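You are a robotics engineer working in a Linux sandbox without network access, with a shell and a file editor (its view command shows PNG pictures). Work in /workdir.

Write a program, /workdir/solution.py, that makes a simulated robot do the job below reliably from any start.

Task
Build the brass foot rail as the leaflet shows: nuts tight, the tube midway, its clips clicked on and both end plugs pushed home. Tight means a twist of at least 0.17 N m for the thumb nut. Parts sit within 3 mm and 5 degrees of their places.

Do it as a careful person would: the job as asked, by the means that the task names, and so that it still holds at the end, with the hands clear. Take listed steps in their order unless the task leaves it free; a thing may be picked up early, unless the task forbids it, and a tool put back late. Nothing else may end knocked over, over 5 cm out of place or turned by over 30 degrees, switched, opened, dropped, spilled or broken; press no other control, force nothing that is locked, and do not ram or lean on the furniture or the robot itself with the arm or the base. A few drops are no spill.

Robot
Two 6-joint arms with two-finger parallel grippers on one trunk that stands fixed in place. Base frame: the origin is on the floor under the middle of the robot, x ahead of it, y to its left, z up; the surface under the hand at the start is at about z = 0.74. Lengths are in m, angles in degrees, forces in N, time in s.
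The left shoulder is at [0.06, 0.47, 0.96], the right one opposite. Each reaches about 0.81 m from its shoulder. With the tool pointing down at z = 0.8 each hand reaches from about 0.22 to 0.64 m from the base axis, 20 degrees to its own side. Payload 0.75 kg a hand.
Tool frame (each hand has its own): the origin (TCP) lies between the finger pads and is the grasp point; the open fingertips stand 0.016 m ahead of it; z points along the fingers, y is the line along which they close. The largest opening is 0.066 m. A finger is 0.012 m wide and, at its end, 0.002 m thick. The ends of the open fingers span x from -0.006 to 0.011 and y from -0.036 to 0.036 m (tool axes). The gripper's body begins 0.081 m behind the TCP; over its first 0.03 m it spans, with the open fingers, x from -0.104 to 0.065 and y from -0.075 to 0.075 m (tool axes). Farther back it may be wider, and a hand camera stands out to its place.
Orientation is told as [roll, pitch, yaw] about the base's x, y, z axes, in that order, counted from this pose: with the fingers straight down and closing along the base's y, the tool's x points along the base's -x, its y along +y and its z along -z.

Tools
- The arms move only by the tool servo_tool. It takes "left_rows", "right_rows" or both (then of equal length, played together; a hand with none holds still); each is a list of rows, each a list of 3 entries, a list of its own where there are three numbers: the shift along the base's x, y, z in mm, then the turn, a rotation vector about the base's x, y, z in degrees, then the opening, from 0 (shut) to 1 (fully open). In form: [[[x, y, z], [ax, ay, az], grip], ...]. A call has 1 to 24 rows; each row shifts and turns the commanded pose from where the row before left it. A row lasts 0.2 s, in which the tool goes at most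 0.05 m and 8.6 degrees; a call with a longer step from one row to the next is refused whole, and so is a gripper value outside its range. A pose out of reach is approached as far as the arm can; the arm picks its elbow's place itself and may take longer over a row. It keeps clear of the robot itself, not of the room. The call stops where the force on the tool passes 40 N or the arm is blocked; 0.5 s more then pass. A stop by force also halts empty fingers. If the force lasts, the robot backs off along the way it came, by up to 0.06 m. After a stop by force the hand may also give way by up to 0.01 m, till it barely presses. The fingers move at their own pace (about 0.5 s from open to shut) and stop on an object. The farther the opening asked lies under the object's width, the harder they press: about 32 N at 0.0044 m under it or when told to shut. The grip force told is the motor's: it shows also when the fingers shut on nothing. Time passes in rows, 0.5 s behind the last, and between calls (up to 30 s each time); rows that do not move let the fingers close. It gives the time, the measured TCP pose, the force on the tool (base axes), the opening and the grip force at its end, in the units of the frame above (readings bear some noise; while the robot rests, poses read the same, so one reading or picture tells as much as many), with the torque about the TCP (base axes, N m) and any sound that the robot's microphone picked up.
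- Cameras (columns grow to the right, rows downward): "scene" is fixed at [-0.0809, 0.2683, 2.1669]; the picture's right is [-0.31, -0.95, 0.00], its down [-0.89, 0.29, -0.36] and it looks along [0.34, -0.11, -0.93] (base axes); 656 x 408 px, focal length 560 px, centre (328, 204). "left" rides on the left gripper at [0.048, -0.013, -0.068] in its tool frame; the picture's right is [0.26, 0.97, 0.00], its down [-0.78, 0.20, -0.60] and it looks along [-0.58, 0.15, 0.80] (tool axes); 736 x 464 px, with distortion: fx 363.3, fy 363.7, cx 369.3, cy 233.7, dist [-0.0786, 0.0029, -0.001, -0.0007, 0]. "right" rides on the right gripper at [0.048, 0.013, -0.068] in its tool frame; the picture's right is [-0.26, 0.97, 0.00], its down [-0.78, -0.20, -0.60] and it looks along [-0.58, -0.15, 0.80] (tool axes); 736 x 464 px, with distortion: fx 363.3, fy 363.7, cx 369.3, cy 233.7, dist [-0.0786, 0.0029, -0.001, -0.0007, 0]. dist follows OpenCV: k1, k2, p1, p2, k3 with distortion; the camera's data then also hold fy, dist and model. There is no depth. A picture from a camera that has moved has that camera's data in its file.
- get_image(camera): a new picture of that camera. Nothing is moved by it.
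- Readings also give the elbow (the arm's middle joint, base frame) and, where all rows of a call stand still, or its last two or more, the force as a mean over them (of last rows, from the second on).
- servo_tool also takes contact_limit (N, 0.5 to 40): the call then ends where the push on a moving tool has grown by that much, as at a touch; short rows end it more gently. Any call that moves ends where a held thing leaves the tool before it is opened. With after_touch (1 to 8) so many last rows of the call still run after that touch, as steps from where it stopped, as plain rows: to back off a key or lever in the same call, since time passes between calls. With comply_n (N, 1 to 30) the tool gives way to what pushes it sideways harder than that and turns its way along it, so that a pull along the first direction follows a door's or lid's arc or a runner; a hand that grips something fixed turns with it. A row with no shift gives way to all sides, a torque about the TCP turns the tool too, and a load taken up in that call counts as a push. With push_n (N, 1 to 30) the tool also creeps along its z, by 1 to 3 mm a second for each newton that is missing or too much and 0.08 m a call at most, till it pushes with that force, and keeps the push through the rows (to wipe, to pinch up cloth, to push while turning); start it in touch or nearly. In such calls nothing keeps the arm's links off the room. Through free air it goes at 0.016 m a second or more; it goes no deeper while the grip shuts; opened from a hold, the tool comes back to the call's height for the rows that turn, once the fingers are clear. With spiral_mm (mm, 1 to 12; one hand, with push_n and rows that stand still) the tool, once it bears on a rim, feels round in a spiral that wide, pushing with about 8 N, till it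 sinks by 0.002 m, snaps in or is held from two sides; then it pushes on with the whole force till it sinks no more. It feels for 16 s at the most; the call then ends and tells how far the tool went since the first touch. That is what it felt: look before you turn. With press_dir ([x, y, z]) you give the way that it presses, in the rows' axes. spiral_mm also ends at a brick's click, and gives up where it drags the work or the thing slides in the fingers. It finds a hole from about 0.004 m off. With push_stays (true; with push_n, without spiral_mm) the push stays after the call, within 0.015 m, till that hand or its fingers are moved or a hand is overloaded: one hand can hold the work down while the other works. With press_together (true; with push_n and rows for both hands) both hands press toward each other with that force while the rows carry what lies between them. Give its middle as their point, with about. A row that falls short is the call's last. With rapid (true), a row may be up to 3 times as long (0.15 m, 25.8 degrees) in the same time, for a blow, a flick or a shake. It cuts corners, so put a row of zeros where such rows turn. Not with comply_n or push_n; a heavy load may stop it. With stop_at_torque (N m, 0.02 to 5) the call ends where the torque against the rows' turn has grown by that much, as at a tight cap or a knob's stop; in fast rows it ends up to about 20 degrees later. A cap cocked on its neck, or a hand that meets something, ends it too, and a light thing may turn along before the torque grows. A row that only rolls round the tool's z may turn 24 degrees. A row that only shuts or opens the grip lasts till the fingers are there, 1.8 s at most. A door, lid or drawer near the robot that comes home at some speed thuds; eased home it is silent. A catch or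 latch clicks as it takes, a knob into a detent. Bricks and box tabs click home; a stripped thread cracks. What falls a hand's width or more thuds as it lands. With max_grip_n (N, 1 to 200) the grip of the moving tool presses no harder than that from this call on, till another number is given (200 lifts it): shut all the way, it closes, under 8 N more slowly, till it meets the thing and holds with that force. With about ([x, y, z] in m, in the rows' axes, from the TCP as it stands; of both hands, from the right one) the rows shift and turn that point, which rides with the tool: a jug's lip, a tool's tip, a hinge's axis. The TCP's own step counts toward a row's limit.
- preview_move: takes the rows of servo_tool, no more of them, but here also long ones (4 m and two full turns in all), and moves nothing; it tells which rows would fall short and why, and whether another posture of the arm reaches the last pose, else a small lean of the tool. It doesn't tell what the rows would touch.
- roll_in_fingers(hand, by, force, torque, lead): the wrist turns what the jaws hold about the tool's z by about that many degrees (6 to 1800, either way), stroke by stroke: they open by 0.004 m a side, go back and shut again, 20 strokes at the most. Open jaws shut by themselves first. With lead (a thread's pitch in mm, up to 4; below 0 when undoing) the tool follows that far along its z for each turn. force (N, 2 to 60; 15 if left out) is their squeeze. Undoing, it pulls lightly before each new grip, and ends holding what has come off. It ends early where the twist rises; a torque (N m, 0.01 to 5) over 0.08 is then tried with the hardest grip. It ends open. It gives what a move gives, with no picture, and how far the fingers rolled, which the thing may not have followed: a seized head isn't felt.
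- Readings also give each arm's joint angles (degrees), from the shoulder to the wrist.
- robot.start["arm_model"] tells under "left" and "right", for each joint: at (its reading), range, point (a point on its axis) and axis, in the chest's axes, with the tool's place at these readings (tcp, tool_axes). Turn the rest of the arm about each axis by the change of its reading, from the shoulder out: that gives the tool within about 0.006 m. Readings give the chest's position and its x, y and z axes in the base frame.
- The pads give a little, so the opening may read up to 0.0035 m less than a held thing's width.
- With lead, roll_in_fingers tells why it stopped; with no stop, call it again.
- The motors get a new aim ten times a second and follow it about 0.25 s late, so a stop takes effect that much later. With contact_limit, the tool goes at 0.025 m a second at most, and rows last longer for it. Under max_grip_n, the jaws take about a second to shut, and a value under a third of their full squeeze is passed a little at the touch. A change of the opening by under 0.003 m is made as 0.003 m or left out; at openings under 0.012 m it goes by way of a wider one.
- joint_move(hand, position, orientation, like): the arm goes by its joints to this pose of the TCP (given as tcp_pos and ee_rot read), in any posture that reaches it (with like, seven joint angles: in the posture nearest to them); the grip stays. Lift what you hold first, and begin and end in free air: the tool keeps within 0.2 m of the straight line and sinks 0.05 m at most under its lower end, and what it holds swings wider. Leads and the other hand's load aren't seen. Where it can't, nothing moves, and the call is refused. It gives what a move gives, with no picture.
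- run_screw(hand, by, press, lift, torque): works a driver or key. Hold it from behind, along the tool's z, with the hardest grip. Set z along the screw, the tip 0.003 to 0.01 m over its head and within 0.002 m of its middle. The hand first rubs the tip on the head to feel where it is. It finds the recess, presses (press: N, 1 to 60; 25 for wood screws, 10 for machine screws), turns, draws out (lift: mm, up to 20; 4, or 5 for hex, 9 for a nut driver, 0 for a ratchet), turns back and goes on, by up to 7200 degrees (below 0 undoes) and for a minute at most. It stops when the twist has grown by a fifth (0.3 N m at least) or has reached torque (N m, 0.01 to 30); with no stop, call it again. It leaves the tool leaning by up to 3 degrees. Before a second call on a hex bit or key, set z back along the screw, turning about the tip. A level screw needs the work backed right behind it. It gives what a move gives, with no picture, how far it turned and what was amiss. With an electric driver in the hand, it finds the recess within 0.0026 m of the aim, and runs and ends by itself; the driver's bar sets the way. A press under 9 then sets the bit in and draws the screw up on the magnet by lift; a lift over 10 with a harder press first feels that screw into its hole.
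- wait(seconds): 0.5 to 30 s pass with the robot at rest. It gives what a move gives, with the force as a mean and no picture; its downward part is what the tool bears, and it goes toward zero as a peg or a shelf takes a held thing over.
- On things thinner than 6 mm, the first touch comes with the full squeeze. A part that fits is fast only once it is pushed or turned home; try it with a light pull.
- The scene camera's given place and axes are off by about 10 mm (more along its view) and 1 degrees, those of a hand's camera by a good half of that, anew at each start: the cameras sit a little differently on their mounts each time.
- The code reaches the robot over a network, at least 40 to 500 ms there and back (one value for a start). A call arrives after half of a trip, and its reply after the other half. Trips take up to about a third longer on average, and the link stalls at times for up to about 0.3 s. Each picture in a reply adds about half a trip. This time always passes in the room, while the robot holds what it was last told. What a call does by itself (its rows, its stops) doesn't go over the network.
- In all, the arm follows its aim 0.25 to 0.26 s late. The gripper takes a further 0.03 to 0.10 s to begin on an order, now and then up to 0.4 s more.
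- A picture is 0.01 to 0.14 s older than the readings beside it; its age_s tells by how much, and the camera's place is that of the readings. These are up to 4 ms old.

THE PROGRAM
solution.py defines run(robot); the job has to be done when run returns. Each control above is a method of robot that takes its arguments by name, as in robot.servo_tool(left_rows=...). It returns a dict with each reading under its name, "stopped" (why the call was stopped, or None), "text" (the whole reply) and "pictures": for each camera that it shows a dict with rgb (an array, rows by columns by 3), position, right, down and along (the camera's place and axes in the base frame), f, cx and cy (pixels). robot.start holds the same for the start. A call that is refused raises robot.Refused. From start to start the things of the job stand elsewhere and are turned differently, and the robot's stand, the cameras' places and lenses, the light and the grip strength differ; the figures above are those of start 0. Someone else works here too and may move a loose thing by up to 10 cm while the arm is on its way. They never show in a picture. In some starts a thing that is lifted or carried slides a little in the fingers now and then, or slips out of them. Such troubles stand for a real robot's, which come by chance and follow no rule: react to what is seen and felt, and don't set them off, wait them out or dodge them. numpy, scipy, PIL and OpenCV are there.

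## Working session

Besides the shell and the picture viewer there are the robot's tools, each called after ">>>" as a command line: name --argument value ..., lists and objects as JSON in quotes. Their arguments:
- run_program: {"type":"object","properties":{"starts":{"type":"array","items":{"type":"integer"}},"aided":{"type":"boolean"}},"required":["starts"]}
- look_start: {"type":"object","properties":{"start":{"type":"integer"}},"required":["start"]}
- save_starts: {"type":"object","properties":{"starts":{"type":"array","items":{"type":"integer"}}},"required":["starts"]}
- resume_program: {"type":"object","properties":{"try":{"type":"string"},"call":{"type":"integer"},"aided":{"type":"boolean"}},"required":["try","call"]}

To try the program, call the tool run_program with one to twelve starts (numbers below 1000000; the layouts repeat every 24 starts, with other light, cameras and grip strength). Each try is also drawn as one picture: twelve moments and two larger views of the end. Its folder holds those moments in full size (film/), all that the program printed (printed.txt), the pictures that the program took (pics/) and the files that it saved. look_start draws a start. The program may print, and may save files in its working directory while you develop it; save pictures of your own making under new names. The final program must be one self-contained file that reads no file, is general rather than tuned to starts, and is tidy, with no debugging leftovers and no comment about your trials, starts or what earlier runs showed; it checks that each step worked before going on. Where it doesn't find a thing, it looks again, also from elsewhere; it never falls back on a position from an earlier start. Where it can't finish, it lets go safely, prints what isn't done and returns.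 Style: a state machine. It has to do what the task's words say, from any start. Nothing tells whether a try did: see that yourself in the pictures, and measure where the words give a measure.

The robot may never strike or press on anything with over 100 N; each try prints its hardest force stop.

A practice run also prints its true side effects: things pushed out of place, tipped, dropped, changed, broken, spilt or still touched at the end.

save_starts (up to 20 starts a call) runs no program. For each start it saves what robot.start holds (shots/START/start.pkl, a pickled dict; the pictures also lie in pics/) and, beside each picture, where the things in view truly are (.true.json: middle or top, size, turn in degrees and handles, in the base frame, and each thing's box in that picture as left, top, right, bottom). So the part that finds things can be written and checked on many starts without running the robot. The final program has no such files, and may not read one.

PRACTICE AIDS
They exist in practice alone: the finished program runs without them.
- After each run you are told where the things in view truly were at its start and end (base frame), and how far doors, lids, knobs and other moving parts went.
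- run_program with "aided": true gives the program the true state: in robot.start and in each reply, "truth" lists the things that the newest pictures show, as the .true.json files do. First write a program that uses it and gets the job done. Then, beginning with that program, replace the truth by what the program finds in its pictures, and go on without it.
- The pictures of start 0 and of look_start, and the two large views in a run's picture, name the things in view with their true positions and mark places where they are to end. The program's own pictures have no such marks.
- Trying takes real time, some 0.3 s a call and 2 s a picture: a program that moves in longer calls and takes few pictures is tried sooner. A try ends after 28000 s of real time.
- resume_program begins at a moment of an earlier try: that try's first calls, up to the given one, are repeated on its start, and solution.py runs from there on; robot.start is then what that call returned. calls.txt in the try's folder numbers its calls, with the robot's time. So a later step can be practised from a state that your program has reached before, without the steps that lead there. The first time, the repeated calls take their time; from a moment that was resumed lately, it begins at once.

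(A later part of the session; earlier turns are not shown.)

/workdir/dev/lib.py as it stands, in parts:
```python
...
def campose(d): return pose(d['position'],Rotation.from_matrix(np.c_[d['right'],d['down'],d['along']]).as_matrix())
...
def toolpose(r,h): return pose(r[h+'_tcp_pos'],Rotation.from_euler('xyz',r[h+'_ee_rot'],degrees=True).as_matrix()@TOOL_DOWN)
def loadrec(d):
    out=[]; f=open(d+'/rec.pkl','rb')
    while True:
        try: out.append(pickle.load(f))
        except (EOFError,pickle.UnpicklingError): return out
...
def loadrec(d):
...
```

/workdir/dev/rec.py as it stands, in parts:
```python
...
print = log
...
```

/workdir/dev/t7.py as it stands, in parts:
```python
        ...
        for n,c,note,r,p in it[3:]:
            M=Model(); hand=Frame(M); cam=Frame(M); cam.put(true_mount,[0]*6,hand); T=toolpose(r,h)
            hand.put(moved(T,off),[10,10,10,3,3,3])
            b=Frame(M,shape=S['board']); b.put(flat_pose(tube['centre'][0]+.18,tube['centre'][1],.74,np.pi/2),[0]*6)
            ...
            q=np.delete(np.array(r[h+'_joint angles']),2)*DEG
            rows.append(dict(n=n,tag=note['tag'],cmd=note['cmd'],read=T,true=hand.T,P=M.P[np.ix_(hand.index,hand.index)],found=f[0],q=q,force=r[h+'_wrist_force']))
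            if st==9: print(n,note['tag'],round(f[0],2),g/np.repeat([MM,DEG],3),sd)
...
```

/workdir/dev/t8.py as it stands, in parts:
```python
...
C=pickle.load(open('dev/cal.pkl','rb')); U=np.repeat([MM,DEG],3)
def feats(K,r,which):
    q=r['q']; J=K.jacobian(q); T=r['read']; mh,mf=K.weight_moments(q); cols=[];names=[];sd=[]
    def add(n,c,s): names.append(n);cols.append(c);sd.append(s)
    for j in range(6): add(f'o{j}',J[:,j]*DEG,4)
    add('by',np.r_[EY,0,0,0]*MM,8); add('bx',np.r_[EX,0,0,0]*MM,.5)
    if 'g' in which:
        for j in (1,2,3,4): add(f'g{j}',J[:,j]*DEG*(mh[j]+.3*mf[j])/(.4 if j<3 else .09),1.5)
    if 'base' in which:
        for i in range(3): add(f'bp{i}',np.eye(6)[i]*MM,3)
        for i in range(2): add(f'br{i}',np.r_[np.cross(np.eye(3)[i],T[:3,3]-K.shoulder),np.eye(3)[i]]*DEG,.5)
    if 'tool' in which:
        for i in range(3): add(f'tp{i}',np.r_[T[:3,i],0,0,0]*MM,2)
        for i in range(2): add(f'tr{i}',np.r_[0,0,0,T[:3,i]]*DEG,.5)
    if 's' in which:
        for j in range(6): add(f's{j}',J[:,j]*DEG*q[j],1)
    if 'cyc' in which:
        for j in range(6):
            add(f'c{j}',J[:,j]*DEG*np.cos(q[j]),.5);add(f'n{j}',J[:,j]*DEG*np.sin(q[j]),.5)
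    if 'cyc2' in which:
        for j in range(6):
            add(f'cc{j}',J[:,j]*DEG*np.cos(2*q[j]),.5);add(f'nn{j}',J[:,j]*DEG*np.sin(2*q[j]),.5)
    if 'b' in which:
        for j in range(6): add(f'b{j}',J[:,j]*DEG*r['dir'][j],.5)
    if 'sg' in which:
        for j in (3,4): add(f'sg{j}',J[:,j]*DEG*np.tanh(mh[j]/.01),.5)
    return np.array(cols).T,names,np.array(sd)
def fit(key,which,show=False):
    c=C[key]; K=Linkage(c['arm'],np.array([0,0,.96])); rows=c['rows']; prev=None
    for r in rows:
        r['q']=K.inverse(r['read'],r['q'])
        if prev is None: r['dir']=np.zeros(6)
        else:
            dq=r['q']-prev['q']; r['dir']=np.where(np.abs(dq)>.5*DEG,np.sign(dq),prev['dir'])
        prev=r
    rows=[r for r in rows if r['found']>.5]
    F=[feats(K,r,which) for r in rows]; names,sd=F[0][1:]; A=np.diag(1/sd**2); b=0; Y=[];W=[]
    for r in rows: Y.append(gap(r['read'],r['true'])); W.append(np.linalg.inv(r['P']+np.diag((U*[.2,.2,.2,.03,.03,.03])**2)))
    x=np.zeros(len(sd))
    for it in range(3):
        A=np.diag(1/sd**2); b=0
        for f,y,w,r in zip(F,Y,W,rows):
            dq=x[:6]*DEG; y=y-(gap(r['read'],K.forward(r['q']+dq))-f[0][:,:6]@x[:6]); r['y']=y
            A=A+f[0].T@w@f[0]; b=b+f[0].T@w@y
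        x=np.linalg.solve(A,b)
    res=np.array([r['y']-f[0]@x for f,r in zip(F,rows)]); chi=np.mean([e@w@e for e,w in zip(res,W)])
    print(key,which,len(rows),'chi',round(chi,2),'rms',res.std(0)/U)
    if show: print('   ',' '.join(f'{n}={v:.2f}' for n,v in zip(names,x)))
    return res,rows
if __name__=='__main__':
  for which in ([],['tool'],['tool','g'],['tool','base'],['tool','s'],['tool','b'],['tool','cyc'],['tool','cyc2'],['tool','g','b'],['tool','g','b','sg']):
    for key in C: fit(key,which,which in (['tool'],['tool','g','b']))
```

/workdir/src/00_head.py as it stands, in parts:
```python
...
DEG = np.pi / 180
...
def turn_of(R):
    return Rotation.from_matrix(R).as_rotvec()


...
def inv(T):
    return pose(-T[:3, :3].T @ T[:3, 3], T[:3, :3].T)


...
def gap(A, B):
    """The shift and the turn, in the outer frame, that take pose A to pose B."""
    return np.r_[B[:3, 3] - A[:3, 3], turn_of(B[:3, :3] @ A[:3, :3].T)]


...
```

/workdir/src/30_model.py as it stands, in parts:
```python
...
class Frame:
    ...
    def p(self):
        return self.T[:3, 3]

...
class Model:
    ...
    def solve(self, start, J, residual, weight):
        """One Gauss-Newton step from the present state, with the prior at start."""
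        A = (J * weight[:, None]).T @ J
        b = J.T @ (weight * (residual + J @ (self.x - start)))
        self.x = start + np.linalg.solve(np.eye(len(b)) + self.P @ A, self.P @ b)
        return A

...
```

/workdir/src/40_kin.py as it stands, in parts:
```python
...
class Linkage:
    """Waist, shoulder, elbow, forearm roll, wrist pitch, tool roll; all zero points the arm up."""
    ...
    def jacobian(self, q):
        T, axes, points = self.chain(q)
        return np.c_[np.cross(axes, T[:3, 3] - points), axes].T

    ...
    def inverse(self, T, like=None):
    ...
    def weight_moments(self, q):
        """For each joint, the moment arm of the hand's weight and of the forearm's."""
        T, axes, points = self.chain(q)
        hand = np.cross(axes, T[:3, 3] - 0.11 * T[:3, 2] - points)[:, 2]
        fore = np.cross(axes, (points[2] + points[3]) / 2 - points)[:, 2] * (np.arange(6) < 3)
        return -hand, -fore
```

```bash
cd /workdir; sed -i "s/add('bx',np.r_\[EX,0,0,0\]\*MM,.5)/add('bx',np.r_[EX,0,0,0]*MM,10); add('bz',np.r_[EZ,0,0,0]*MM,1); add('byaw',np.r_[np.cross(EZ,T[:3,3]-[.5,0,0]),EZ]*DEG,1)/" dev/t8.py
python3 - <<'EOF'
import re
s=open('/workdir/dev/t8.py').read()
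s=s[:s.index("if __name__")]+'''if __name__=='__main__':
  for which in (['tool'],['tool','g'],['tool','base'],['tool','s'],['tool','b'],['tool','cyc'],['tool','s','g','base']):
    for key in C: fit(key,which,which in (['tool'],['tool','s','g','base']))
'''
open('/workdir/dev/t8.py','w').write(s)
EOF
python3 dev/t8.py
```

```text
(9, 'left') ['tool'] 55 chi 71.29 rms [0.82 1.71 0.54 0.33 0.38 0.41]
    o0=1.09 o1=0.12 o2=-1.49 o3=-1.96 o4=-0.73 o5=-5.23 by=0.53 bx=-8.77 bz=-10.10 byaw=0.72 tp0=2.08 tp1=-0.54 tp2=-3.23 tr0=-0.23 tr1=0.50
(9, 'right') ['tool'] 58 chi 5.19 rms [0.6  0.34 0.4  0.09 0.2  0.05]
    o0=0.48 o1=0.02 o2=0.30 o3=-2.14 o4=0.57 o5=0.75 by=2.33 bx=2.99 bz=-0.77 byaw=-0.00 tp0=1.61 tp1=0.81 tp2=0.39 tr0=0.43 tr1=0.54
(2, 'left') ['tool'] 58 chi 6.21 rms [0.44 0.46 0.57 0.12 0.15 0.08]
    o0=1.27 o1=0.03 o2=-0.16 o3=-3.04 o4=3.15 o5=3.12 by=0.48 bx=5.70 bz=-1.03 byaw=-0.45 tp0=1.48 tp1=-0.27 tp2=0.57 tr0=-0.07 tr1=0.70
(2, 'right') ['tool'] 58 chi 5.49 rms [0.55 0.34 0.73 0.1  0.26 0.05]
    o0=-0.30 o1=0.11 o2=-0.69 o3=2.14 o4=-2.82 o5=-2.83 by=-4.65 bx=-11.07 bz=-2.46 byaw=-0.37 tp0=1.41 tp1=-0.08 tp2=0.16 tr0=0.16 tr1=0.41
(6, 'left') ['tool'] 58 chi 19.9 rms [0.75 0.55 0.96 0.17 0.35 0.09]
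    o0=-1.74 o1=0.74 o2=-1.48 o3=3.91 o4=-1.56 o5=-1.00 by=2.34 bx=-9.51 bz=-2.53 byaw=0.39 tp0=1.29 tp1=-0.75 tp2=1.18 tr0=-0.30 tr1=0.70
(6, 'right') ['tool'] 58 chi 16.3 rms [0.5  0.44 0.81 0.13 0.16 0.07]
    o0=-0.64 o1=-0.25 o2=0.09 o3=1.55 o4=1.61 o5=0.10 by=-0.14 bx=3.15 bz=-1.93 byaw=0.24 tp0=0.83 tp1=0.18 tp2=1.40 tr0=0.24 tr1=0.63
(9, 'left') ['tool', 'g'] 55 chi 47.49 rms [1.29 1.45 0.8  0.42 0.48 0.34]
(9, 'right') ['tool', 'g'] 58 chi 4.38 rms [0.56 0.36 0.41 0.09 0.19 0.05]
(2, 'left') ['tool', 'g'] 58 chi 5.69 rms [0.41 0.47 0.57 0.11 0.15 0.08]
(2, 'right') ['tool', 'g'] 58 chi 4.84 rms [0.54 0.37 0.75 0.08 0.25 0.05]
(6, 'left') ['tool', 'g'] 58 chi 18.93 rms [0.73 0.54 0.9  0.17 0.34 0.09]
(6, 'right') ['tool', 'g'] 58 chi 16.11 rms [0.49 0.47 0.77 0.13 0.17 0.07]
(9, 'left') ['tool', 'base'] 55 chi 68.8 rms [0.88 1.64 0.68 0.36 0.38 0.43]
(9, 'right') ['tool', 'base'] 58 chi 3.07 rms [0.48 0.26 0.43 0.07 0.19 0.05]
(2, 'left') ['tool', 'base'] 58 chi 5.77 rms [0.44 0.46 0.55 0.11 0.16 0.08]
(2, 'right') ['tool', 'base'] 58 chi 3.9 rms [0.44 0.33 0.57 0.07 0.2  0.05]
(6, 'left') ['tool', 'base'] 58 chi 19.23 rms [0.69 0.62 0.96 0.18 0.33 0.1 ]
(6, 'right') ['tool', 'base'] 58 chi 15.84 rms [0.48 0.45 0.78 0.12 0.17 0.07]
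(9, 'left') ['tool', 's'] 55 chi 12.51 rms [0.44 0.65 0.42 0.19 0.19 0.09]
(9, 'right') ['tool', 's'] 58 chi 4.76 rms [0.56 0.37 0.42 0.09 0.2  0.05]
(2, 'left') ['tool', 's'] 58 chi 5.23 rms [0.42 0.45 0.54 0.12 0.16 0.08]
(2, 'right') ['tool', 's'] 58 chi 4.89 rms [0.55 0.37 0.76 0.08 0.26 0.05]
(6, 'left') ['tool', 's'] 58 chi 18.57 rms [0.74 0.56 0.85 0.17 0.35 0.1 ]
(6, 'right') ['tool', 's'] 58 chi 15.12 rms [0.46 0.49 0.66 0.12 0.17 0.07]
(9, 'left') ['tool', 'b'] 55 chi 62.12 rms [0.8  1.62 0.5  0.31 0.36 0.39]
(9, 'right') ['tool', 'b'] 58 chi 5.1 rms [0.59 0.34 0.4  0.09 0.2  0.05]
(2, 'left') ['tool', 'b'] 58 chi 5.84 rms [0.44 0.46 0.55 0.13 0.15 0.08]
(2, 'right') ['tool', 'b'] 58 chi 5.18 rms [0.55 0.34 0.71 0.1  0.26 0.05]
(6, 'left') ['tool', 'b'] 58 chi 18.72 rms [0.75 0.54 0.96 0.17 0.35 0.09]
(6, 'right') ['tool', 'b'] 58 chi 15.54 rms [0.51 0.45 0.81 0.14 0.16 0.07]
(9, 'left') ['tool', 'cyc'] 55 chi 5.69 rms [0.26 0.38 0.38 0.14 0.12 0.07]
(9, 'right') ['tool', 'cyc'] 58 chi 4.46 rms [0.58 0.36 0.41 0.09 0.2  0.05]
(2, 'left') ['tool', 'cyc'] 58 chi 4.92 rms [0.4  0.46 0.54 0.12 0.15 0.08]
(2, 'right') ['tool', 'cyc'] 58 chi 4.71 rms [0.56 0.37 0.76 0.08 0.26 0.05]
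(6, 'left') ['tool', 'cyc'] 58 chi 17.8 rms [0.73 0.57 0.84 0.17 0.36 0.09]
(6, 'right') ['tool', 'cyc'] 58 chi 14.74 rms [0.48 0.46 0.62 0.12 0.17 0.07]
(9, 'left') ['tool', 's', 'g', 'base'] 55 chi 4.79 rms [0.43 0.32 0.4  0.13 0.16 0.07]
    o0=0.74 o1=-0.23 o2=0.40 o3=-1.95 o4=0.02 o5=-6.34 by=1.54 bx=-4.96 bz=-0.50 byaw=0.27 g1=-1.20 g2=0.93 g3=-0.59 g4=-1.94 bp0=-0.45 bp1=0.22 bp2=-4.48 br0=0.61 br1=0.74 tp0=1.12 tp1=-0.22 tp2=-0.76 tr0=0.04 tr1=0.54 s0=0.28 s1=0.48 s2=-0.67 s3=0.02 s4=-1.65 s5=-0.00
(9, 'right') ['tool', 's', 'g', 'base'] 58 chi 2.63 rms [0.47 0.22 0.43 0.06 0.19 0.05]
    o0=0.62 o1=0.80 o2=-1.06 o3=-2.05 o4=0.13 o5=0.84 by=1.28 bx=1.60 bz=0.13 byaw=0.02 g1=-0.42 g2=0.92 g3=0.38 g4=0.29 bp0=0.14 bp1=0.18 bp2=1.20 br0=-0.14 br1=-0.40 tp0=1.31 tp1=0.62 tp2=1.44 tr0=0.34 tr1=0.62 s0=-0.09 s1=0.41 s2=0.30 s3=0.23 s4=0.29 s5=-0.01
(2, 'left') ['tool', 's', 'g', 'base'] 58 chi 4.55 rms [0.38 0.43 0.5  0.11 0.15 0.07]
    o0=1.34 o1=-1.19 o2=-0.27 o3=-3.08 o4=2.67 o5=3.19 by=0.68 bx=4.70 bz=0.09 byaw=-0.38 g1=0.79 g2=-0.89 g3=0.16 g4=0.78 bp0=0.42 bp1=0.10 bp2=0.79 br0=0.18 br1=0.21 tp0=1.24 tp1=-0.12 tp2=2.07 tr0=-0.05 tr1=0.68 s0=0.09 s1=-0.08 s2=0.48 s3=0.11 s4=0.50 s5=0.00
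(2, 'right') ['tool', 's', 'g', 'base'] 58 chi 3.53 rms [0.44 0.33 0.59 0.07 0.2  0.05]
    o0=-0.37 o1=0.09 o2=-1.01 o3=2.06 o4=-3.33 o5=-2.88 by=-3.49 bx=-9.22 bz=-0.14 byaw=-0.36 g1=-0.69 g2=0.63 g3=0.48 g4=0.52 bp0=-0.83 bp1=-0.49 bp2=-1.22 br0=-0.02 br1=0.54 tp0=1.30 tp1=0.23 tp2=1.64 tr0=0.30 tr1=0.46 s0=0.02 s1=0.57 s2=0.11 s3=0.19 s4=0.36 s5=0.01
(6, 'left') ['tool', 's', 'g', 'base'] 58 chi 17.2 rms [0.72 0.57 0.83 0.15 0.34 0.09]
    o0=-1.67 o1=-2.18 o2=0.49 o3=3.87 o4=-1.56 o5=-1.09 by=0.99 bx=-7.03 bz=-0.63 byaw=0.35 g1=0.99 g2=-2.25 g3=-1.21 g4=0.15 bp0=-0.63 bp1=0.14 bp2=-5.68 br0=0.56 br1=0.49 tp0=1.21 tp1=-0.37 tp2=1.29 tr0=-0.18 tr1=0.61 s0=0.29 s1=0.01 s2=0.28 s3=-0.91 s4=0.27 s5=-0.00
(6, 'right') ['tool', 's', 'g', 'base'] 58 chi 14.71 rms [0.46 0.49 0.61 0.12 0.17 0.07]
    o0=-0.82 o1=-0.66 o2=-1.33 o3=1.56 o4=2.26 o5=0.04 by=0.18 bx=3.20 bz=-0.27 byaw=0.19 g1=-0.38 g2=1.01 g3=-0.39 g4=-0.78 bp0=0.29 bp1=0.03 bp2=-2.47 br0=-0.21 br1=0.42 tp0=0.65 tp1=0.18 tp2=1.25 tr0=0.32 tr1=0.56 s0=0.23 s1=0.69 s2=0.34 s3=-0.12 s4=-0.19 s5=0.02
```

```bash
cd /workdir; cat > dev/t9.py <<'EOF'
exec(open('/workdir/dev/t8.py').read().split("if __name__")[0])
for key in [(9,'left'),(6,'left'),(6,'right')]:
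    res,rows=fit(key,['tool']); K=Linkage(C[key]['arm'],np.array([0,0,.96]))
    for e,r in zip(res,rows):
        if r['tag']=='big':
            w=np.linalg.inv(r['P']+np.diag((U*[.2,.2,.2,.03,.03,.03])**2))
            print(r['n'],(r['q']/DEG).round(0),np.linalg.solve(K.jacobian(r['q']),e)/DEG,round(e@w@e),round(r['found'],2),'m',(K.weight_moments(r['q'])[0][3:5]*1e3).round(0))
EOF
python3 dev/t9.py
```

```text
(9, 'left') ['tool'] 55 chi 71.29 rms [0.82 1.71 0.54 0.33 0.38 0.41]
12 [-56.  52.  58.  21.  85. -63.] [ 0.21 -1.71  2.81  0.16 -2.22  0.2 ] 105 0.68 m [-31. -24.]
14 [-52.  58.  45.  13.  89. -33.] [ 0.12 -1.07  1.86 -0.08 -1.49  0.13] 31 0.67 m [-19. -19.]
16 [-44.  57.  43.   1.  85. 251.] [-0.21 -1.02  1.89  0.3  -1.51 -0.25] 15 0.7 m [-2. -7.]
23 [-40.  31.  75.  -4.  65. 256.] [-0.16 -0.33  0.73  0.27 -0.77 -0.38] 10 0.73 m [ 5. 15.]
25 [-26.  37.  71. -24.  77. -24.] [-0.09 -0.14  0.37 -0.02 -0.39 -0.59] 102 0.75 m [ 34. -10.]
30 [-55.  36.  83.  34.  70.  39.] [ 0.2  -0.58  0.75 -0.04 -0.7   0.62] 92 0.73 m [-42. -18.]
56 [-56.  35.  75.  32.  78.  60.] [ 0.06 -0.5   0.72  0.24 -0.72  0.3 ] 94 0.73 m [-44. -15.]
58 [-33.  31.  90. 168. -42. -92.] [-0.13 -0.16  0.05  0.13  1.25 -0.58] 1126 0.65 m [ 11. -25.]
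63 [-31.  53.  42. -22.  97. -10.] [-0.3   0.24 -0.41 -0.06  0.06 -1.09] 189 0.69 m [ 33. -18.]
65 [-28.  55.  37. -27.  97. -69.] [-0.43  0.31 -0.71  0.17  0.08 -1.39] 127 0.66 m [ 40. -12.]
67 [-37.  27.  96.   2.  50.   3.] [ 0.13 -0.38  0.27 -0.18  0.1   0.08] 47 0.72 m [-2. 12.]
72 [-20.  42.  66. -19.  85.  46.] [-0.43 -0.19  0.21  0.2  -0.28 -1.07] 93 0.61 m [ 28. -19.]
74 [-35.  48.  53.  -1.  87.  61.] [-0.27  0.11 -0.17  0.21  0.02 -0.44] 19 0.64 m [  1. -13.]
105 [-35.  49.  54.  -8.  77.  76.] [-0.32  0.13 -0.35  0.18  0.32 -0.78] 56 0.63 m [12.  0.]
107 [-22.  33.  88. -28.  62.  -9.] [-0.36 -0.47  0.57  0.49 -0.57 -1.21] 110 0.66 m [32. -8.]
109 [-46.  49.  62.  10.  71. 247.] [-0.   -1.01  1.88  0.24 -1.66 -0.13] 68 0.73 m [-13.  -3.]
114 [-40.  63.  35.  -3.  90. 241.] [-0.09 -1.14  1.93 -0.   -1.53 -0.36] 40 0.7 m [  4. -11.]
118 [-44.  60.  36.   3.  91. 255.] [-0.15 -1.32  2.52  0.24 -1.98 -0.24] 25 0.73 m [ -4. -11.]
147 [-50.  22. 102.   9.  34. -86.] [ 0.69 -0.98  1.15 -2.03 -0.93  2.36] 60 0.74 m [-7. 34.]
(6, 'left') ['tool'] 58 chi 19.9 rms [0.75 0.55 0.96 0.17 0.35 0.09]
12 [-31.  64.  30. -18.  84. -18.] [ 0.16  0.92 -1.69 -0.24  1.17 -0.08] 13 0.65 m [27.  3.]
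14 [-33.  48.  46.  -5.  77. 263.] [-0.15 -0.2   0.43  0.23 -0.38 -0.04] 3 0.73 m [ 8. 14.]
16 [-21.  59.  33. -23.  94. -26.] [-0.   -0.16  0.25  0.06 -0.12  0.22] 9 0.71 m [35. -9.]
21 [-46.  48.  62.  34.  72.  51.] [-0.01  0.54 -1.01 -0.26  0.8   0.38] 14 0.71 m [-45.  -8.]
23 [-46.  48.  52.  32.  82.  72.] [-0.2   0.3  -0.51  0.13  0.44 -0.15] 7 0.73 m [-46.  -5.]
25 [ -27.   47.   63.  -12.   54. -268.] [-0.12  0.48 -0.92  0.14  0.74 -0.29] 9 0.67 m [14. 23.]
30 [-29.  42.  73.   0.  58.  11.] [-0.02  0.02 -0.25  0.    0.42 -0.18] 6 0.73 m [-0. 12.]
56 [-28.  53.  52. -21.  71.  13.] [-0.02  0.31 -0.59  0.06  0.5  -0.2 ] 6 0.69 m [30.  5.]
58 [-28.  55.  49. -22.  64. 265.] [-0.09 -0.34  0.78  0.02 -0.72  0.24] 6 0.74 m [29. 16.]
63 [-18.  51.  58. -26.  74. -12.] [-0.33 -1.66  3.52  0.24 -3.48  1.05] 22 0.67 m [36. -6.]
65 [-47.  39.  77.  28.  61.  -9.] [ 0.07  0.13 -0.3  -0.27  0.38  0.12] 23 0.71 m [-33.  -0.]
67 [-37.  35.  82.  21.  48.  61.] [-0.05  0.24 -0.41 -0.14  0.45 -0.  ] 13 0.71 m [-21.  21.]
72 [-35.  39.  83.   7.  34.  49.] [ 0.01  0.13 -0.15 -0.15  0.1   0.02] 8 0.71 m [-5. 37.]
74 [-29.  48.  43.   5.  91.  51.] [-0.11 -0.16  0.13  0.15  0.05 -0.15] 3 0.71 m [-8. -4.]
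100 [-19.  45.  63. -18.  71.  47.] [-0.11 -0.19  0.08  0.19 -0.02 -0.16] 8 0.58 m [26. -0.]
105 [-28.  44.  70. -20.  52. -45.] [-0.12  0.01 -0.02  0.24 -0.05 -0.41] 3 0.71 m [22. 19.]
107 [-27.  45.  69. -30.  56.  17.] [ 0.01 -0.04  0.09 -0.01 -0.04  0.07] 1 0.68 m [34.  9.]
109 [-48.  58.  46.  24.  67.  53.] [ 0.11  0.61 -1.21 -0.43  0.72  0.52] 22 0.67 m [-33.  11.]
114 [-34.  51.  53.  -3.  68.  51.] [-0.04  0.55 -1.1  -0.06  0.9  -0.06] 11 0.63 m [ 4. 13.]
116 [-46.  51.  51.  11.  74. -17.] [ 0.07 -0.09  0.28 -0.11 -0.35  0.04] 8 0.69 m [-16.   7.]
118 [-37.  59.  36.   5.  91. -30.] [-0.2  -0.23  0.55  0.29 -0.46 -0.28] 3 0.69 m [-8. -9.]
147 [-46.  62.  45.  31.  83.  22.] [ 0.08  0.2  -0.41 -0.16  0.11  0.19] 18 0.68 m [-44. -17.]
(6, 'right') ['tool'] 58 chi 16.3 rms [0.5  0.44 0.81 0.13 0.16 0.07]
184 [38. 54. 48. 15. 65. 16.] [ 0.08 -0.02  0.04 -0.11 -0.13  0.14] 4 0.74 m [-21.  19.]
186 [ 34.  50.  57.  -3.  70. -22.] [-0.08  0.18 -0.41  0.22  0.42 -0.13] 3 0.75 m [5. 5.]
188 [ 48.  43.  74. -23.  48. -12.] [-0.01  0.1  -0.25  0.14  0.21 -0.12] 2 0.76 m [23. 20.]
193 [48. 44. 61. -7. 57. 86.] [-0.1   0.49 -1.31  0.49  1.22 -0.21] 8 0.75 m [ 9. 27.]
195 [42. 43. 69.  3. 48. 48.] [ 0.09  0.19 -0.65 -0.15  0.78  0.45] 9 0.76 m [-4. 30.]
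197 [37. 45. 54. 12. 69. 51.] [-0.14  0.71 -1.39  0.11  1.15  0.04] 9 0.72 m [-17.  19.]
202 [ 37.  59.  35.   3.  75. 106.] [ 0.01  0.1  -0.17 -0.1  -0.02  0.19] 19 0.74 m [-5. 17.]
228 [49. 53. 52. -9. 61. 30.] [-0.04 -0.01 -0.21  0.23  0.37 -0.38] 25 0.72 m [11. 21.]
230 [ 28.  51.  52.  17.  68. -69.] [-0.12  0.08 -0.02  0.21 -0.07 -0.2 ] 9 0.77 m [-24.  13.]
235 [ 36.  44.  67.  -9.  61. -32.] [-0.02  0.01 -0.1   0.01  0.16 -0.06] 1 0.75 m [11. 13.]
237 [ 34.  58.  28.   2.  90. -60.] [-0.09 -0.35  0.8   0.11 -0.6  -0.07] 5 0.76 m [-4.  6.]
239 [ 32.  48.  68.   2.  45. -87.] [-0.14  0.17 -0.24  0.38  0.18 -0.41] 9 0.74 m [-2. 29.]
244 [ 43.  33.  87. -21.  44. -11.] [-0.03  0.02 -0.32  0.31  0.48 -0.17] 5 0.77 m [19. 22.]
246 [25. 34. 73. 17. 65. -5.] [ 0.09 -0.03 -0.2  -0.13  0.26  0.27] 4 0.75 m [-23.  10.]
272 [ 35.  62.  34.  -7.  85. -42.] [-0.07 -0.06  0.28  0.09 -0.39 -0.07] 9 0.77 m [11. -3.]
277 [ 35.  44.  72.  -3.  47. -54.] [-0.13  0.15 -0.35  0.38  0.35 -0.36] 4 0.73 m [ 3. 27.]
279 [ 34.  55.  38.  -5.  78. -94.] [ 0.04 -0.39  0.75 -0.02 -0.64  0.04] 7 0.76 m [ 7. 14.]
281 [ 37.  55.  43.   5.  76. -23.] [-0.12  0.34 -0.74  0.18  0.52 -0.05] 12 0.72 m [-7. 10.]
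286 [ 27.  61.  40.  19.  76. -54.] [-0.09  0.06 -0.04  0.15  0.   -0.15] 4 0.75 m [-27.   4.]
288 [ 32.  36.  70.  -2.  63. -49.] [-0.11  0.04 -0.18  0.12  0.24 -0.11] 4 0.73 m [ 2. 17.]
290 [ 53.  51.  48. -14.  71.  78.] [-0.08  0.07 -0.38  0.22  0.39 -0.23] 3 0.75 m [20. 15.]
319 [ 42.  34.  91. -20.  30. -19.] [-0.06  0.1  -0.35  0.67  0.42 -0.58] 7 0.77 m [12. 34.]
```

```bash
cd /workdir; python3 - <<'EOF'
s=open('/workdir/dev/t8.py').read()
s=s.replace("K.inverse(r['read'],r['q'])","K.inverse(r['read'])")
s=s.replace("    if 's' in which:","    if 'lev' in which:\n        for j in (3,4): add(f'l{j}',J[:,j]*DEG*[1,1,1,0,0,0],3)\n    if 's' in which:")
s=s[:s.index("if __name__")]+'''if __name__=='__main__':
  for which in (['tool'],['tool','lev'],['tool','g','base'],['tool','g','base','lev'],['tool','g','base','b']):
    for key in C: fit(key,which,'b' not in which)
'''
open('/workdir/dev/t8.py','w').write(s)
EOF
python3 dev/t8.py
```

```text
(9, 'left') ['tool'] 55 chi 3.78 rms [0.28 0.34 0.38 0.12 0.13 0.09]
    o0=0.56 o1=-0.20 o2=0.21 o3=-1.91 o4=-2.35 o5=-6.31 by=2.31 bx=-6.20 bz=-0.31 byaw=0.27 tp0=1.40 tp1=-0.16 tp2=0.80 tr0=0.06 tr1=0.61
(9, 'right') ['tool'] 58 chi 5.19 rms [0.6  0.34 0.4  0.09 0.2  0.05]
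    o0=0.48 o1=0.02 o2=0.30 o3=-2.14 o4=0.57 o5=0.75 by=2.33 bx=2.99 bz=-0.77 byaw=-0.00 tp0=1.61 tp1=0.81 tp2=0.39 tr0=0.43 tr1=0.54
(2, 'left') ['tool'] 58 chi 6.21 rms [0.44 0.46 0.57 0.12 0.15 0.08]
    o0=1.27 o1=0.03 o2=-0.16 o3=-3.04 o4=3.15 o5=3.12 by=0.48 bx=5.70 bz=-1.03 byaw=-0.45 tp0=1.48 tp1=-0.27 tp2=0.57 tr0=-0.07 tr1=0.70
(2, 'right') ['tool'] 58 chi 5.49 rms [0.55 0.34 0.73 0.1  0.26 0.05]
    o0=-0.30 o1=0.11 o2=-0.69 o3=2.14 o4=-2.82 o5=-2.83 by=-4.65 bx=-11.07 bz=-2.46 byaw=-0.37 tp0=1.41 tp1=-0.08 tp2=0.16 tr0=0.16 tr1=0.41
(6, 'left') ['tool'] 58 chi 19.9 rms [0.75 0.55 0.96 0.17 0.35 0.09]
    o0=-1.74 o1=0.74 o2=-1.48 o3=3.91 o4=-1.56 o5=-1.00 by=2.34 bx=-9.51 bz=-2.53 byaw=0.39 tp0=1.29 tp1=-0.75 tp2=1.18 tr0=-0.30 tr1=0.70
(6, 'right') ['tool'] 58 chi 16.3 rms [0.5  0.44 0.81 0.13 0.16 0.07]
    o0=-0.64 o1=-0.25 o2=0.09 o3=1.55 o4=1.61 o5=0.10 by=-0.14 bx=3.15 bz=-1.93 byaw=0.24 tp0=0.83 tp1=0.18 tp2=1.40 tr0=0.24 tr1=0.63
(9, 'left') ['tool', 'lev'] 55 chi 3.31 rms [0.3  0.35 0.4  0.12 0.13 0.09]
    o0=0.59 o1=-0.09 o2=0.07 o3=-1.84 o4=-2.35 o5=-6.30 by=2.01 bx=-5.72 bz=-0.75 byaw=0.27 tp0=1.43 tp1=-0.17 tp2=0.18 tr0=0.06 tr1=0.60 l3=-0.22 l4=0.34
(9, 'right') ['tool', 'lev'] 58 chi 4.16 rms [0.55 0.33 0.47 0.09 0.2  0.06]
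    o0=0.46 o1=0.07 o2=0.30 o3=-2.28 o4=0.50 o5=0.82 by=2.37 bx=3.62 bz=-0.53 byaw=0.04 tp0=1.65 tp1=0.67 tp2=0.33 tr0=0.39 tr1=0.53 l3=0.49 l4=0.20
(2, 'left') ['tool', 'lev'] 58 chi 5.97 rms [0.42 0.47 0.6  0.13 0.15 0.08]
    o0=1.26 o1=0.05 o2=-0.16 o3=-3.08 o4=3.14 o5=3.13 by=0.33 bx=5.81 bz=-1.05 byaw=-0.44 tp0=1.47 tp1=-0.30 tp2=0.37 tr0=-0.08 tr1=0.71 l3=0.14 l4=0.05
(2, 'right') ['tool', 'lev'] 58 chi 4.91 rms [0.52 0.4  0.65 0.1  0.24 0.05]
    o0=-0.28 o1=-0.03 o2=-0.57 o3=2.22 o4=-2.76 o5=-2.87 by=-5.04 bx=-11.96 bz=-2.66 byaw=-0.39 tp0=1.33 tp1=0.02 tp2=0.71 tr0=0.20 tr1=0.42 l3=-0.29 l4=-0.45
(6, 'left') ['tool', 'lev'] 58 chi 19.56 rms [0.76 0.55 0.97 0.17 0.35 0.09]
    o0=-1.77 o1=0.62 o2=-1.36 o3=3.87 o4=-1.49 o5=-1.01 by=2.63 bx=-10.03 bz=-2.50 byaw=0.40 tp0=1.37 tp1=-0.83 tp2=1.66 tr0=-0.32 tr1=0.67 l3=0.14 l4=-0.41
(6, 'right') ['tool', 'lev'] 58 chi 15.99 rms [0.49 0.45 0.81 0.13 0.16 0.07]
    o0=-0.63 o1=-0.27 o2=0.08 o3=1.61 o4=1.67 o5=0.07 by=-0.28 bx=2.66 bz=-1.99 byaw=0.21 tp0=0.83 tp1=0.19 tp2=1.66 tr0=0.25 tr1=0.62 l3=-0.20 l4=-0.21
(9, 'left') ['tool', 'g', 'base'] 55 chi 2.97 rms [0.28 0.31 0.37 0.12 0.11 0.08]
    o0=0.54 o1=-0.17 o2=0.45 o3=-1.97 o4=-2.34 o5=-6.30 by=2.06 bx=-5.98 bz=-0.01 byaw=0.28 g1=0.08 g2=-0.34 g3=0.11 g4=0.23 bp0=-0.54 bp1=0.29 bp2=-0.05 br0=0.03 br1=-0.24 tp0=1.39 tp1=-0.13 tp2=1.28 tr0=0.07 tr1=0.61
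(9, 'right') ['tool', 'g', 'base'] 58 chi 2.92 rms [0.46 0.24 0.44 0.07 0.19 0.05]
    o0=0.55 o1=0.48 o2=0.00 o3=-2.04 o4=0.52 o5=0.84 by=1.68 bx=2.13 bz=-0.03 byaw=0.01 g1=-0.18 g2=0.25 g3=0.04 g4=0.08 bp0=0.19 bp1=0.24 bp2=-0.23 br0=-0.17 br1=-0.36 tp0=1.37 tp1=0.66 tp2=1.06 tr0=0.35 tr1=0.60
(2, 'left') ['tool', 'g', 'base'] 58 chi 4.99 rms [0.38 0.46 0.55 0.12 0.15 0.07]
    o0=1.31 o1=-1.62 o2=0.83 o3=-3.05 o4=3.28 o5=3.22 by=-0.27 bx=5.97 bz=-0.24 byaw=-0.38 g1=0.35 g2=-1.00 g3=-0.23 g4=0.25 bp0=0.54 bp1=-0.04 bp2=-2.13 br0=0.51 br1=0.66 tp0=1.46 tp1=-0.09 tp2=0.63 tr0=-0.03 tr1=0.64
(2, 'right') ['tool', 'g', 'base'] 58 chi 3.79 rms [0.44 0.32 0.58 0.07 0.2  0.05]
    o0=-0.35 o1=-0.49 o2=-0.67 o3=2.06 o4=-2.80 o5=-2.87 by=-3.69 bx=-9.50 bz=-0.17 byaw=-0.36 g1=0.01 g2=0.20 g3=0.20 g4=-0.04 bp0=-0.86 bp1=-0.52 bp2=-1.56 br0=-0.05 br1=0.56 tp0=1.19 tp1=0.18 tp2=1.12 tr0=0.30 tr1=0.46
(6, 'left') ['tool', 'g', 'base'] 58 chi 17.79 rms [0.71 0.6  0.87 0.16 0.34 0.1 ]
    o0=-1.81 o1=-1.86 o2=0.67 o3=3.87 o4=-1.27 o5=-1.07 by=0.89 bx=-7.10 bz=-0.67 byaw=0.36 g1=0.50 g2=-2.13 g3=-0.40 g4=-0.16 bp0=-0.64 bp1=0.12 bp2=-6.01 br0=0.84 br1=0.98 tp0=1.38 tp1=-0.47 tp2=-0.07 tr0=-0.20 tr1=0.57
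(6, 'right') ['tool', 'g', 'base'] 58 chi 15.61 rms [0.47 0.46 0.72 0.12 0.17 0.08]
    o0=-0.68 o1=-0.96 o2=0.81 o3=1.52 o4=1.76 o5=0.00 by=0.43 bx=3.46 bz=-0.33 byaw=0.19 g1=0.17 g2=-0.83 g3=-0.14 g4=-0.14 bp0=0.31 bp1=0.06 bp2=-3.00 br0=-0.12 br1=0.38 tp0=0.92 tp1=0.15 tp2=0.36 tr0=0.30 tr1=0.59
(9, 'left') ['tool', 'g', 'base', 'lev'] 55 chi 2.86 rms [0.26 0.29 0.35 0.12 0.11 0.08]
    o0=0.52 o1=-0.27 o2=0.51 o3=-2.03 o4=-2.36 o5=-6.30 by=1.60 bx=-5.45 bz=-0.07 byaw=0.29 g1=0.08 g2=-0.50 g3=0.05 g4=0.11 bp0=-0.49 bp1=0.23 bp2=-0.64 br0=0.18 br1=-0.16 tp0=1.40 tp1=-0.13 tp2=0.46 tr0=0.08 tr1=0.60 l3=0.13 l4=0.33
(9, 'right') ['tool', 'g', 'base', 'lev'] 58 chi 2.89 rms [0.46 0.23 0.44 0.06 0.19 0.05]
    o0=0.55 o1=0.48 o2=0.04 o3=-2.03 o4=0.50 o5=0.84 by=1.80 bx=2.29 bz=-0.00 byaw=0.01 g1=-0.18 g2=0.15 g3=0.03 g4=0.08 bp0=0.21 bp1=0.25 bp2=-0.01 br0=-0.21 br1=-0.33 tp0=1.36 tp1=0.67 tp2=0.87 tr0=0.35 tr1=0.61 l3=-0.00 l4=0.13
(2, 'left') ['tool', 'g', 'base', 'lev'] 58 chi 4.15 rms [0.42 0.4  0.52 0.13 0.16 0.08]
    o0=1.19 o1=-1.22 o2=0.93 o3=-3.30 o4=3.27 o5=3.18 by=-0.31 bx=5.75 bz=-0.21 byaw=-0.36 g1=0.20 g2=-1.31 g3=-0.22 g4=0.16 bp0=0.52 bp1=-0.04 bp2=-1.93 br0=0.73 br1=0.50 tp0=1.38 tp1=-0.17 tp2=0.38 tr0=-0.03 tr1=0.66 l3=0.53 l4=0.17
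(2, 'right') ['tool', 'g', 'base', 'lev'] 58 chi 3.55 rms [0.47 0.33 0.57 0.07 0.21 0.05]
    o0=-0.39 o1=-0.50 o2=-0.96 o3=1.96 o4=-2.79 o5=-2.87 by=-4.13 bx=-9.97 bz=-0.15 byaw=-0.35 g1=-0.02 g2=0.63 g3=0.23 g4=0.05 bp0=-0.90 bp1=-0.58 bp2=-1.36 br0=0.03 br1=0.59 tp0=1.25 tp1=0.16 tp2=1.95 tr0=0.30 tr1=0.45 l3=0.22 l4=-0.29
(6, 'left') ['tool', 'g', 'base', 'lev'] 58 chi 17.1 rms [0.68 0.56 0.83 0.16 0.33 0.07]
    o0=-1.87 o1=-1.33 o2=0.57 o3=3.67 o4=-1.27 o5=-1.06 by=1.07 bx=-8.16 bz=-0.55 byaw=0.42 g1=0.34 g2=-2.24 g3=-0.38 g4=-0.08 bp0=-0.73 bp1=0.15 bp2=-4.94 br0=0.96 br1=0.80 tp0=1.29 tp1=-0.69 tp2=0.42 tr0=-0.22 tr1=0.59 l3=0.50 l4=-0.14
(6, 'right') ['tool', 'g', 'base', 'lev'] 58 chi 15.48 rms [0.47 0.47 0.74 0.13 0.17 0.08]
    o0=-0.65 o1=-1.09 o2=1.13 o3=1.59 o4=1.78 o5=0.02 by=-0.02 bx=2.72 bz=-0.33 byaw=0.18 g1=0.23 g2=-1.13 g3=-0.11 g4=0.04 bp0=0.24 bp1=-0.00 bp2=-2.94 br0=-0.14 br1=0.28 tp0=0.85 tp1=0.13 tp2=1.31 tr0=0.29 tr1=0.59 l3=-0.18 l4=-0.31
(9, 'left') ['tool', 'g', 'base', 'b'] 55 chi 2.68 rms [0.29 0.29 0.35 0.12 0.11 0.07]
(9, 'right') ['tool', 'g', 'base', 'b'] 58 chi 2.81 rms [0.46 0.23 0.44 0.06 0.19 0.04]
(2, 'left') ['tool', 'g', 'base', 'b'] 58 chi 4.56 rms [0.37 0.46 0.52 0.12 0.15 0.06]
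(2, 'right') ['tool', 'g', 'base', 'b'] 58 chi 3.44 rms [0.43 0.32 0.56 0.07 0.19 0.05]
(6, 'left') ['tool', 'g', 'base', 'b'] 58 chi 17.05 rms [0.7  0.64 0.9  0.16 0.34 0.1 ]
(6, 'right') ['tool', 'g', 'base', 'b'] 58 chi 14.85 rms [0.49 0.47 0.74 0.13 0.17 0.08]
```

```bash
cd /workdir; cat > dev/t9.py <<'EOF'
exec(open('/workdir/dev/t8.py').read().split("if __name__")[0])
for key in [(6,'right')]:
    res,rows=fit(key,['tool','base']); K=Linkage(C[key]['arm'],np.array([0,0,.96]))
    for e,r in list(zip(res,rows))[:34]:
            w=np.linalg.inv(r['P']+np.diag((U*[.2,.2,.2,.03,.03,.03])**2))
            print(r['n'],r['tag'],(r['q']/DEG).round(0),e/U,round(e@w@e),round(r['found'],2))
for s in (9,2,6):
    R=loadrec(f'runs/007_start{s}'); print({k:v for k,v in R[0][2]['pictures']['right'].items() if k in('f','fy','cx','cy','dist')})
EOF
python3 dev/t9.py
```

```text
(6, 'right') ['tool', 'base'] 58 chi 15.84 rms [0.48 0.45 0.78 0.12 0.17 0.07]
184 big [38. 54. 48. 15. 65. 16.] [-0.31  0.55 -0.15 -0.04 -0.15 -0.07] 4 0.74
186 big [ 34.  50.  57.  -3.  70. -22.] [ 0.18  0.21  0.4   0.01  0.21 -0.04] 2 0.75
188 big [ 48.  43.  74. -23.  48. -12.] [ 0.08  0.28  0.03 -0.07  0.04 -0.02] 1 0.76
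193 big [48. 44. 61. -7. 57. 86.] [ 0.71  1.15  1.51 -0.05  0.44 -0.17] 6 0.75
195 big [42. 43. 69.  3. 48. 48.] [-0.14  0.71  0.94 -0.21  0.2  -0.23] 8 0.76
197 big [37. 45. 54. 12. 69. 51.] [ 1.51  0.55  0.54 -0.15  0.38  0.02] 7 0.72
202 big [ 37.  59.  35.   3.  75. 106.] [ 0.4   0.24 -0.05 -0.01 -0.23 -0.18] 22 0.74
204 small [ 39.  59.  35.   3.  75. 106.] [-0.54 -0.04 -0.59 -0.27  0.12  0.06] 26 0.73
206 small [ 38.  59.  35.   3.  74. 106.] [ 0.47 -1.14 -0.79  0.08 -0.08 -0.  ] 18 0.75
208 small [ 37.  58.  35.   3.  75. 106.] [-0.08 -0.14 -0.04 -0.09 -0.12  0.  ] 3 0.74
210 small [ 37.  59.  34.   3.  75. 106.] [-1.29 -0.41 -2.47 -0.34  0.3   0.01] 153 0.74
212 small [ 37.  60.  37.   3.  75. 106.] [-0.   -0.02 -0.89 -0.1   0.   -0.02] 7 0.74
214 small [ 37.  60.  35.   3.  75. 106.] [ 0.51  0.24  0.68 -0.04 -0.1  -0.04] 18 0.74
216 small [ 37.  60.  34.   6.  75. 106.] [-0.25 -0.48 -0.36  0.14  0.05 -0.06] 7 0.74
218 small [ 37.  60.  34.   3.  75. 106.] [ 0.26 -0.12 -0.35 -0.11 -0.27 -0.04] 18 0.75
220 small [ 37.  60.  34.   3.  78. 106.] [-0.09 -0.52 -0.43 -0.21  0.08 -0.04] 15 0.73
222 small [ 37.  60.  34.   3.  75. 106.] [ 0.46  0.83 -0.02  0.28 -0.44 -0.  ] 80 0.73
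224 small [ 37.  60.  34.   3.  75. 109.] [-0.3  -0.23 -0.41 -0.12 -0.07  0.  ] 4 0.73
226 small [ 37.  60.  34.   3.  75. 107.] [-0.12 -0.11 -0.11 -0.04 -0.18  0.07] 3 0.73
228 big [49. 53. 52. -9. 61. 30.] [-0.53 -0.16  0.69 -0.09  0.15  0.23] 30 0.72
230 big [ 28.  51.  52.  17.  68. -69.] [ 0.48 -0.03 -0.24  0.11 -0.01 -0.02] 6 0.77
235 big [ 36.  44.  67.  -9.  61. -32.] [ 0.   -0.13  0.41 -0.1  -0.01  0.  ] 2 0.75
237 big [ 34.  58.  28.   2.  90. -60.] [-0.18 -0.28 -0.65  0.1  -0.13 -0.05] 3 0.76
239 big [ 32.  48.  68.   2.  45. -87.] [ 0.49 -0.06 -0.33  0.05  0.14  0.06] 5 0.74
244 big [ 43.  33.  87. -21.  44. -11.] [-0.07  0.03  0.89 -0.06  0.19 -0.16] 5 0.77
246 big [25. 34. 73. 17. 65. -5.] [-0.3   0.59  1.27 -0.1   0.01 -0.07] 5 0.75
248 small [27. 34. 73. 17. 66. -5.] [-0.39  0.64  1.12 -0.15 -0.03 -0.06] 4 0.77
250 small [26. 34. 73. 17. 65. -5.] [-1.12  0.33  0.73 -0.09  0.17 -0.02] 30 0.76
252 small [26. 32. 73. 17. 65. -5.] [-0.35  0.38  1.15 -0.17  0.   -0.05] 2 0.76
254 small [25. 34. 73. 17. 65. -5.] [-0.25  0.23  0.49 -0.26  0.05 -0.09] 9 0.76
256 small [26. 34. 76. 17. 65. -5.] [-0.41 -0.28  1.07 -0.23 -0.04 -0.08] 12 0.76
258 small [25. 34. 74. 17. 65. -6.] [ 0.01  0.71  1.55 -0.15 -0.03 -0.08] 12 0.76
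260 small [25. 34. 73. 20. 66. -6.] [-0.24  0.99  1.51 -0.1   0.13 -0.04] 13 0.76
262 small [25. 34. 73. 18. 66. -5.] [-0.16  0.15  0.9  -0.21  0.02 -0.02] 4 0.76
{'f': 363.3, 'cx': 369.3, 'cy': 233.7, 'fy': 363.7, 'dist': array([-0.08,  0.  , -0.  , -0.  ,  0.  ])}
{'f': 363.3, 'cx': 369.3, 'cy': 233.7, 'fy': 363.7, 'dist': array([-0.08,  0.  , -0.  , -0.  ,  0.  ])}
{'f': 363.3, 'cx': 369.3, 'cy': 233.7, 'fy': 363.7, 'dist': array([-0.08,  0.  , -0.  , -0.  ,  0.  ])}
```

```bash
cd /workdir; python3 - <<'EOF'
s=open('/workdir/dev/t7.py').read()
s=s.replace("T=toolpose(r,h)\n","T=campose(p)@inv(mount)\n")
s=s.replace("rows.append(dict(","rows.append(dict(age=p['age_s'],read0=toolpose(r,h),")
open('/workdir/dev/t7.py','w').write(s)
s=open('/workdir/dev/t8.py').read()
s=s[:s.index("if __name__")]+'''if __name__=='__main__':
  for which in (['tool','base'],['tool','g','base'],['tool','g','base','b']):
    for key in C: fit(key,which,'b' in which)
  for key in C:
    print(key,C[key]['read_mount'][:3,3]*1e3,turn_of(C[key]['read_mount'][:3,:3])/DEG, np.std([gap(r['read0'],r['read'])/U for r in C[key]['rows']],0))
'''
open('/workdir/dev/t8.py','w').write(s)
EOF
python3 dev/t7.py > dev/t7.out; python3 dev/t8.py
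```

```text
(9, 'left') ['tool', 'base'] 55 chi 10.89 rms [0.43 0.46 0.44 0.16 0.16 0.08]
(9, 'right') ['tool', 'base'] 58 chi 8.21 rms [0.54 0.36 0.49 0.11 0.21 0.05]
(2, 'left') ['tool', 'base'] 58 chi 5.49 rms [0.42 0.45 0.57 0.12 0.15 0.07]
(2, 'right') ['tool', 'base'] 58 chi 4.55 rms [0.45 0.36 0.51 0.08 0.19 0.05]
(6, 'left') ['tool', 'base'] 58 chi 5.86 rms [0.69 0.54 0.89 0.15 0.33 0.08]
(6, 'right') ['tool', 'base'] 58 chi 3.14 rms [0.38 0.39 0.61 0.08 0.16 0.05]
(9, 'left') ['tool', 'g', 'base'] 55 chi 10.66 rms [0.4  0.45 0.42 0.15 0.14 0.08]
(9, 'right') ['tool', 'g', 'base'] 58 chi 7.67 rms [0.51 0.32 0.51 0.1  0.19 0.04]
(2, 'left') ['tool', 'g', 'base'] 58 chi 5.07 rms [0.39 0.45 0.57 0.12 0.15 0.06]
(2, 'right') ['tool', 'g', 'base'] 58 chi 4.42 rms [0.44 0.35 0.52 0.07 0.19 0.05]
(6, 'left') ['tool', 'g', 'base'] 58 chi 5.37 rms [0.71 0.56 0.81 0.14 0.34 0.08]
(6, 'right') ['tool', 'g', 'base'] 58 chi 3.07 rms [0.37 0.4  0.56 0.08 0.16 0.05]
(9, 'left') ['tool', 'g', 'base', 'b'] 55 chi 8.99 rms [0.39 0.42 0.4  0.14 0.13 0.07]
    o0=0.52 o1=0.66 o2=-0.34 o3=-2.02 o4=-2.44 o5=-6.30 by=2.21 bx=-6.44 bz=0.25 byaw=0.30 g1=-0.15 g2=0.50 g3=0.24 g4=0.20 bp0=-0.58 bp1=0.31 bp2=2.28 br0=-0.07 br1=-0.42 tp0=0.73 tp1=0.02 tp2=2.02 tr0=0.06 tr1=0.51 b0=-0.01 b1=-0.01 b2=-0.04 b3=-0.02 b4=-0.05 b5=-0.03
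(9, 'right') ['tool', 'g', 'base', 'b'] 58 chi 6.96 rms [0.5  0.29 0.51 0.1  0.19 0.04]
    o0=0.63 o1=0.75 o2=-0.28 o3=-2.03 o4=0.41 o5=0.98 by=1.42 bx=1.98 bz=0.16 byaw=0.03 g1=-0.22 g2=0.75 g3=0.37 g4=0.14 bp0=0.18 bp1=0.20 bp2=1.45 br0=0.06 br1=-0.51 tp0=0.16 tp1=0.66 tp2=2.42 tr0=0.35 tr1=0.56 b0=0.00 b1=-0.01 b2=-0.02 b3=-0.02 b4=-0.02 b5=-0.03
(2, 'left') ['tool', 'g', 'base', 'b'] 58 chi 4.69 rms [0.38 0.45 0.55 0.12 0.15 0.06]
    o0=1.31 o1=-1.23 o2=0.54 o3=-3.07 o4=3.25 o5=3.26 by=-0.34 bx=6.12 bz=-0.02 byaw=-0.38 g1=0.25 g2=-0.68 g3=-0.11 g4=0.27 bp0=0.55 bp1=-0.05 bp2=-0.18 br0=0.46 br1=0.64 tp0=1.44 tp1=0.04 tp2=1.26 tr0=0.01 tr1=0.52 b0=0.01 b1=-0.02 b2=-0.01 b3=-0.00 b4=-0.01 b5=0.00
(2, 'right') ['tool', 'g', 'base', 'b'] 58 chi 4.26 rms [0.44 0.34 0.53 0.07 0.19 0.05]
    o0=-0.38 o1=-0.46 o2=-0.52 o3=2.10 o4=-2.79 o5=-2.90 by=-4.16 bx=-9.73 bz=-0.05 byaw=-0.32 g1=-0.01 g2=-0.01 g3=0.20 g4=0.03 bp0=-0.88 bp1=-0.59 bp2=-0.45 br0=-0.04 br1=0.67 tp0=0.81 tp1=0.49 tp2=1.73 tr0=0.40 tr1=0.37 b0=-0.00 b1=-0.01 b2=-0.01 b3=-0.01 b4=0.01 b5=-0.02
(6, 'left') ['tool', 'g', 'base', 'b'] 58 chi 5.07 rms [0.71 0.54 0.8  0.14 0.33 0.08]
    o0=-1.75 o1=-1.35 o2=-0.10 o3=3.84 o4=-1.31 o5=-1.06 by=1.00 bx=-7.01 bz=-0.65 byaw=0.35 g1=0.40 g2=-1.22 g3=-0.28 g4=0.03 bp0=-0.63 bp1=0.14 bp2=-5.89 br0=0.65 br1=0.69 tp0=1.55 tp1=-1.06 tp2=0.29 tr0=-0.15 tr1=0.67 b0=-0.01 b1=-0.01 b2=-0.01 b3=-0.02 b4=-0.00 b5=-0.01
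(6, 'right') ['tool', 'g', 'base', 'b'] 58 chi 2.9 rms [0.36 0.4  0.54 0.08 0.16 0.05]
    o0=-0.70 o1=-0.65 o2=0.23 o3=1.55 o4=1.76 o5=0.03 by=0.41 bx=3.99 bz=-0.25 byaw=0.24 g1=0.16 g2=-0.22 g3=0.03 g4=-0.04 bp0=0.36 bp1=0.06 bp2=-2.23 br0=-0.01 br1=0.14 tp0=1.41 tp1=0.33 tp2=1.53 tr0=0.35 tr1=0.60 b0=0.00 b1=-0.01 b2=-0.01 b3=0.01 b4=-0.01 b5=-0.01
(9, 'left') [ 46.98 -12.44 -67.28] [-31.23 -24.08  72.49] [0.34 0.65 0.3  0.12 0.09 0.05]
(9, 'right') [ 46.51  12.69 -67.4 ] [-25.73 -33.52 100.9 ] [0.35 0.61 0.33 0.09 0.08 0.04]
(2, 'left') [ 47.72 -12.28 -67.43] [-31.19 -24.13  72.44] [0.28 0.24 0.2  0.09 0.12 0.04]
(2, 'right') [ 47.31  13.   -67.2 ] [-25.73 -33.5  100.76] [0.35 0.29 0.26 0.09 0.06 0.04]
(6, 'left') [ 47.32 -13.11 -67.16] [-31.06 -23.94  72.33] [0.45 0.41 0.51 0.11 0.12 0.05]
(6, 'right') [ 47.88  12.61 -66.76] [-25.67 -33.36 100.7 ] [0.43 0.46 0.53 0.1  0.12 0.06]
```

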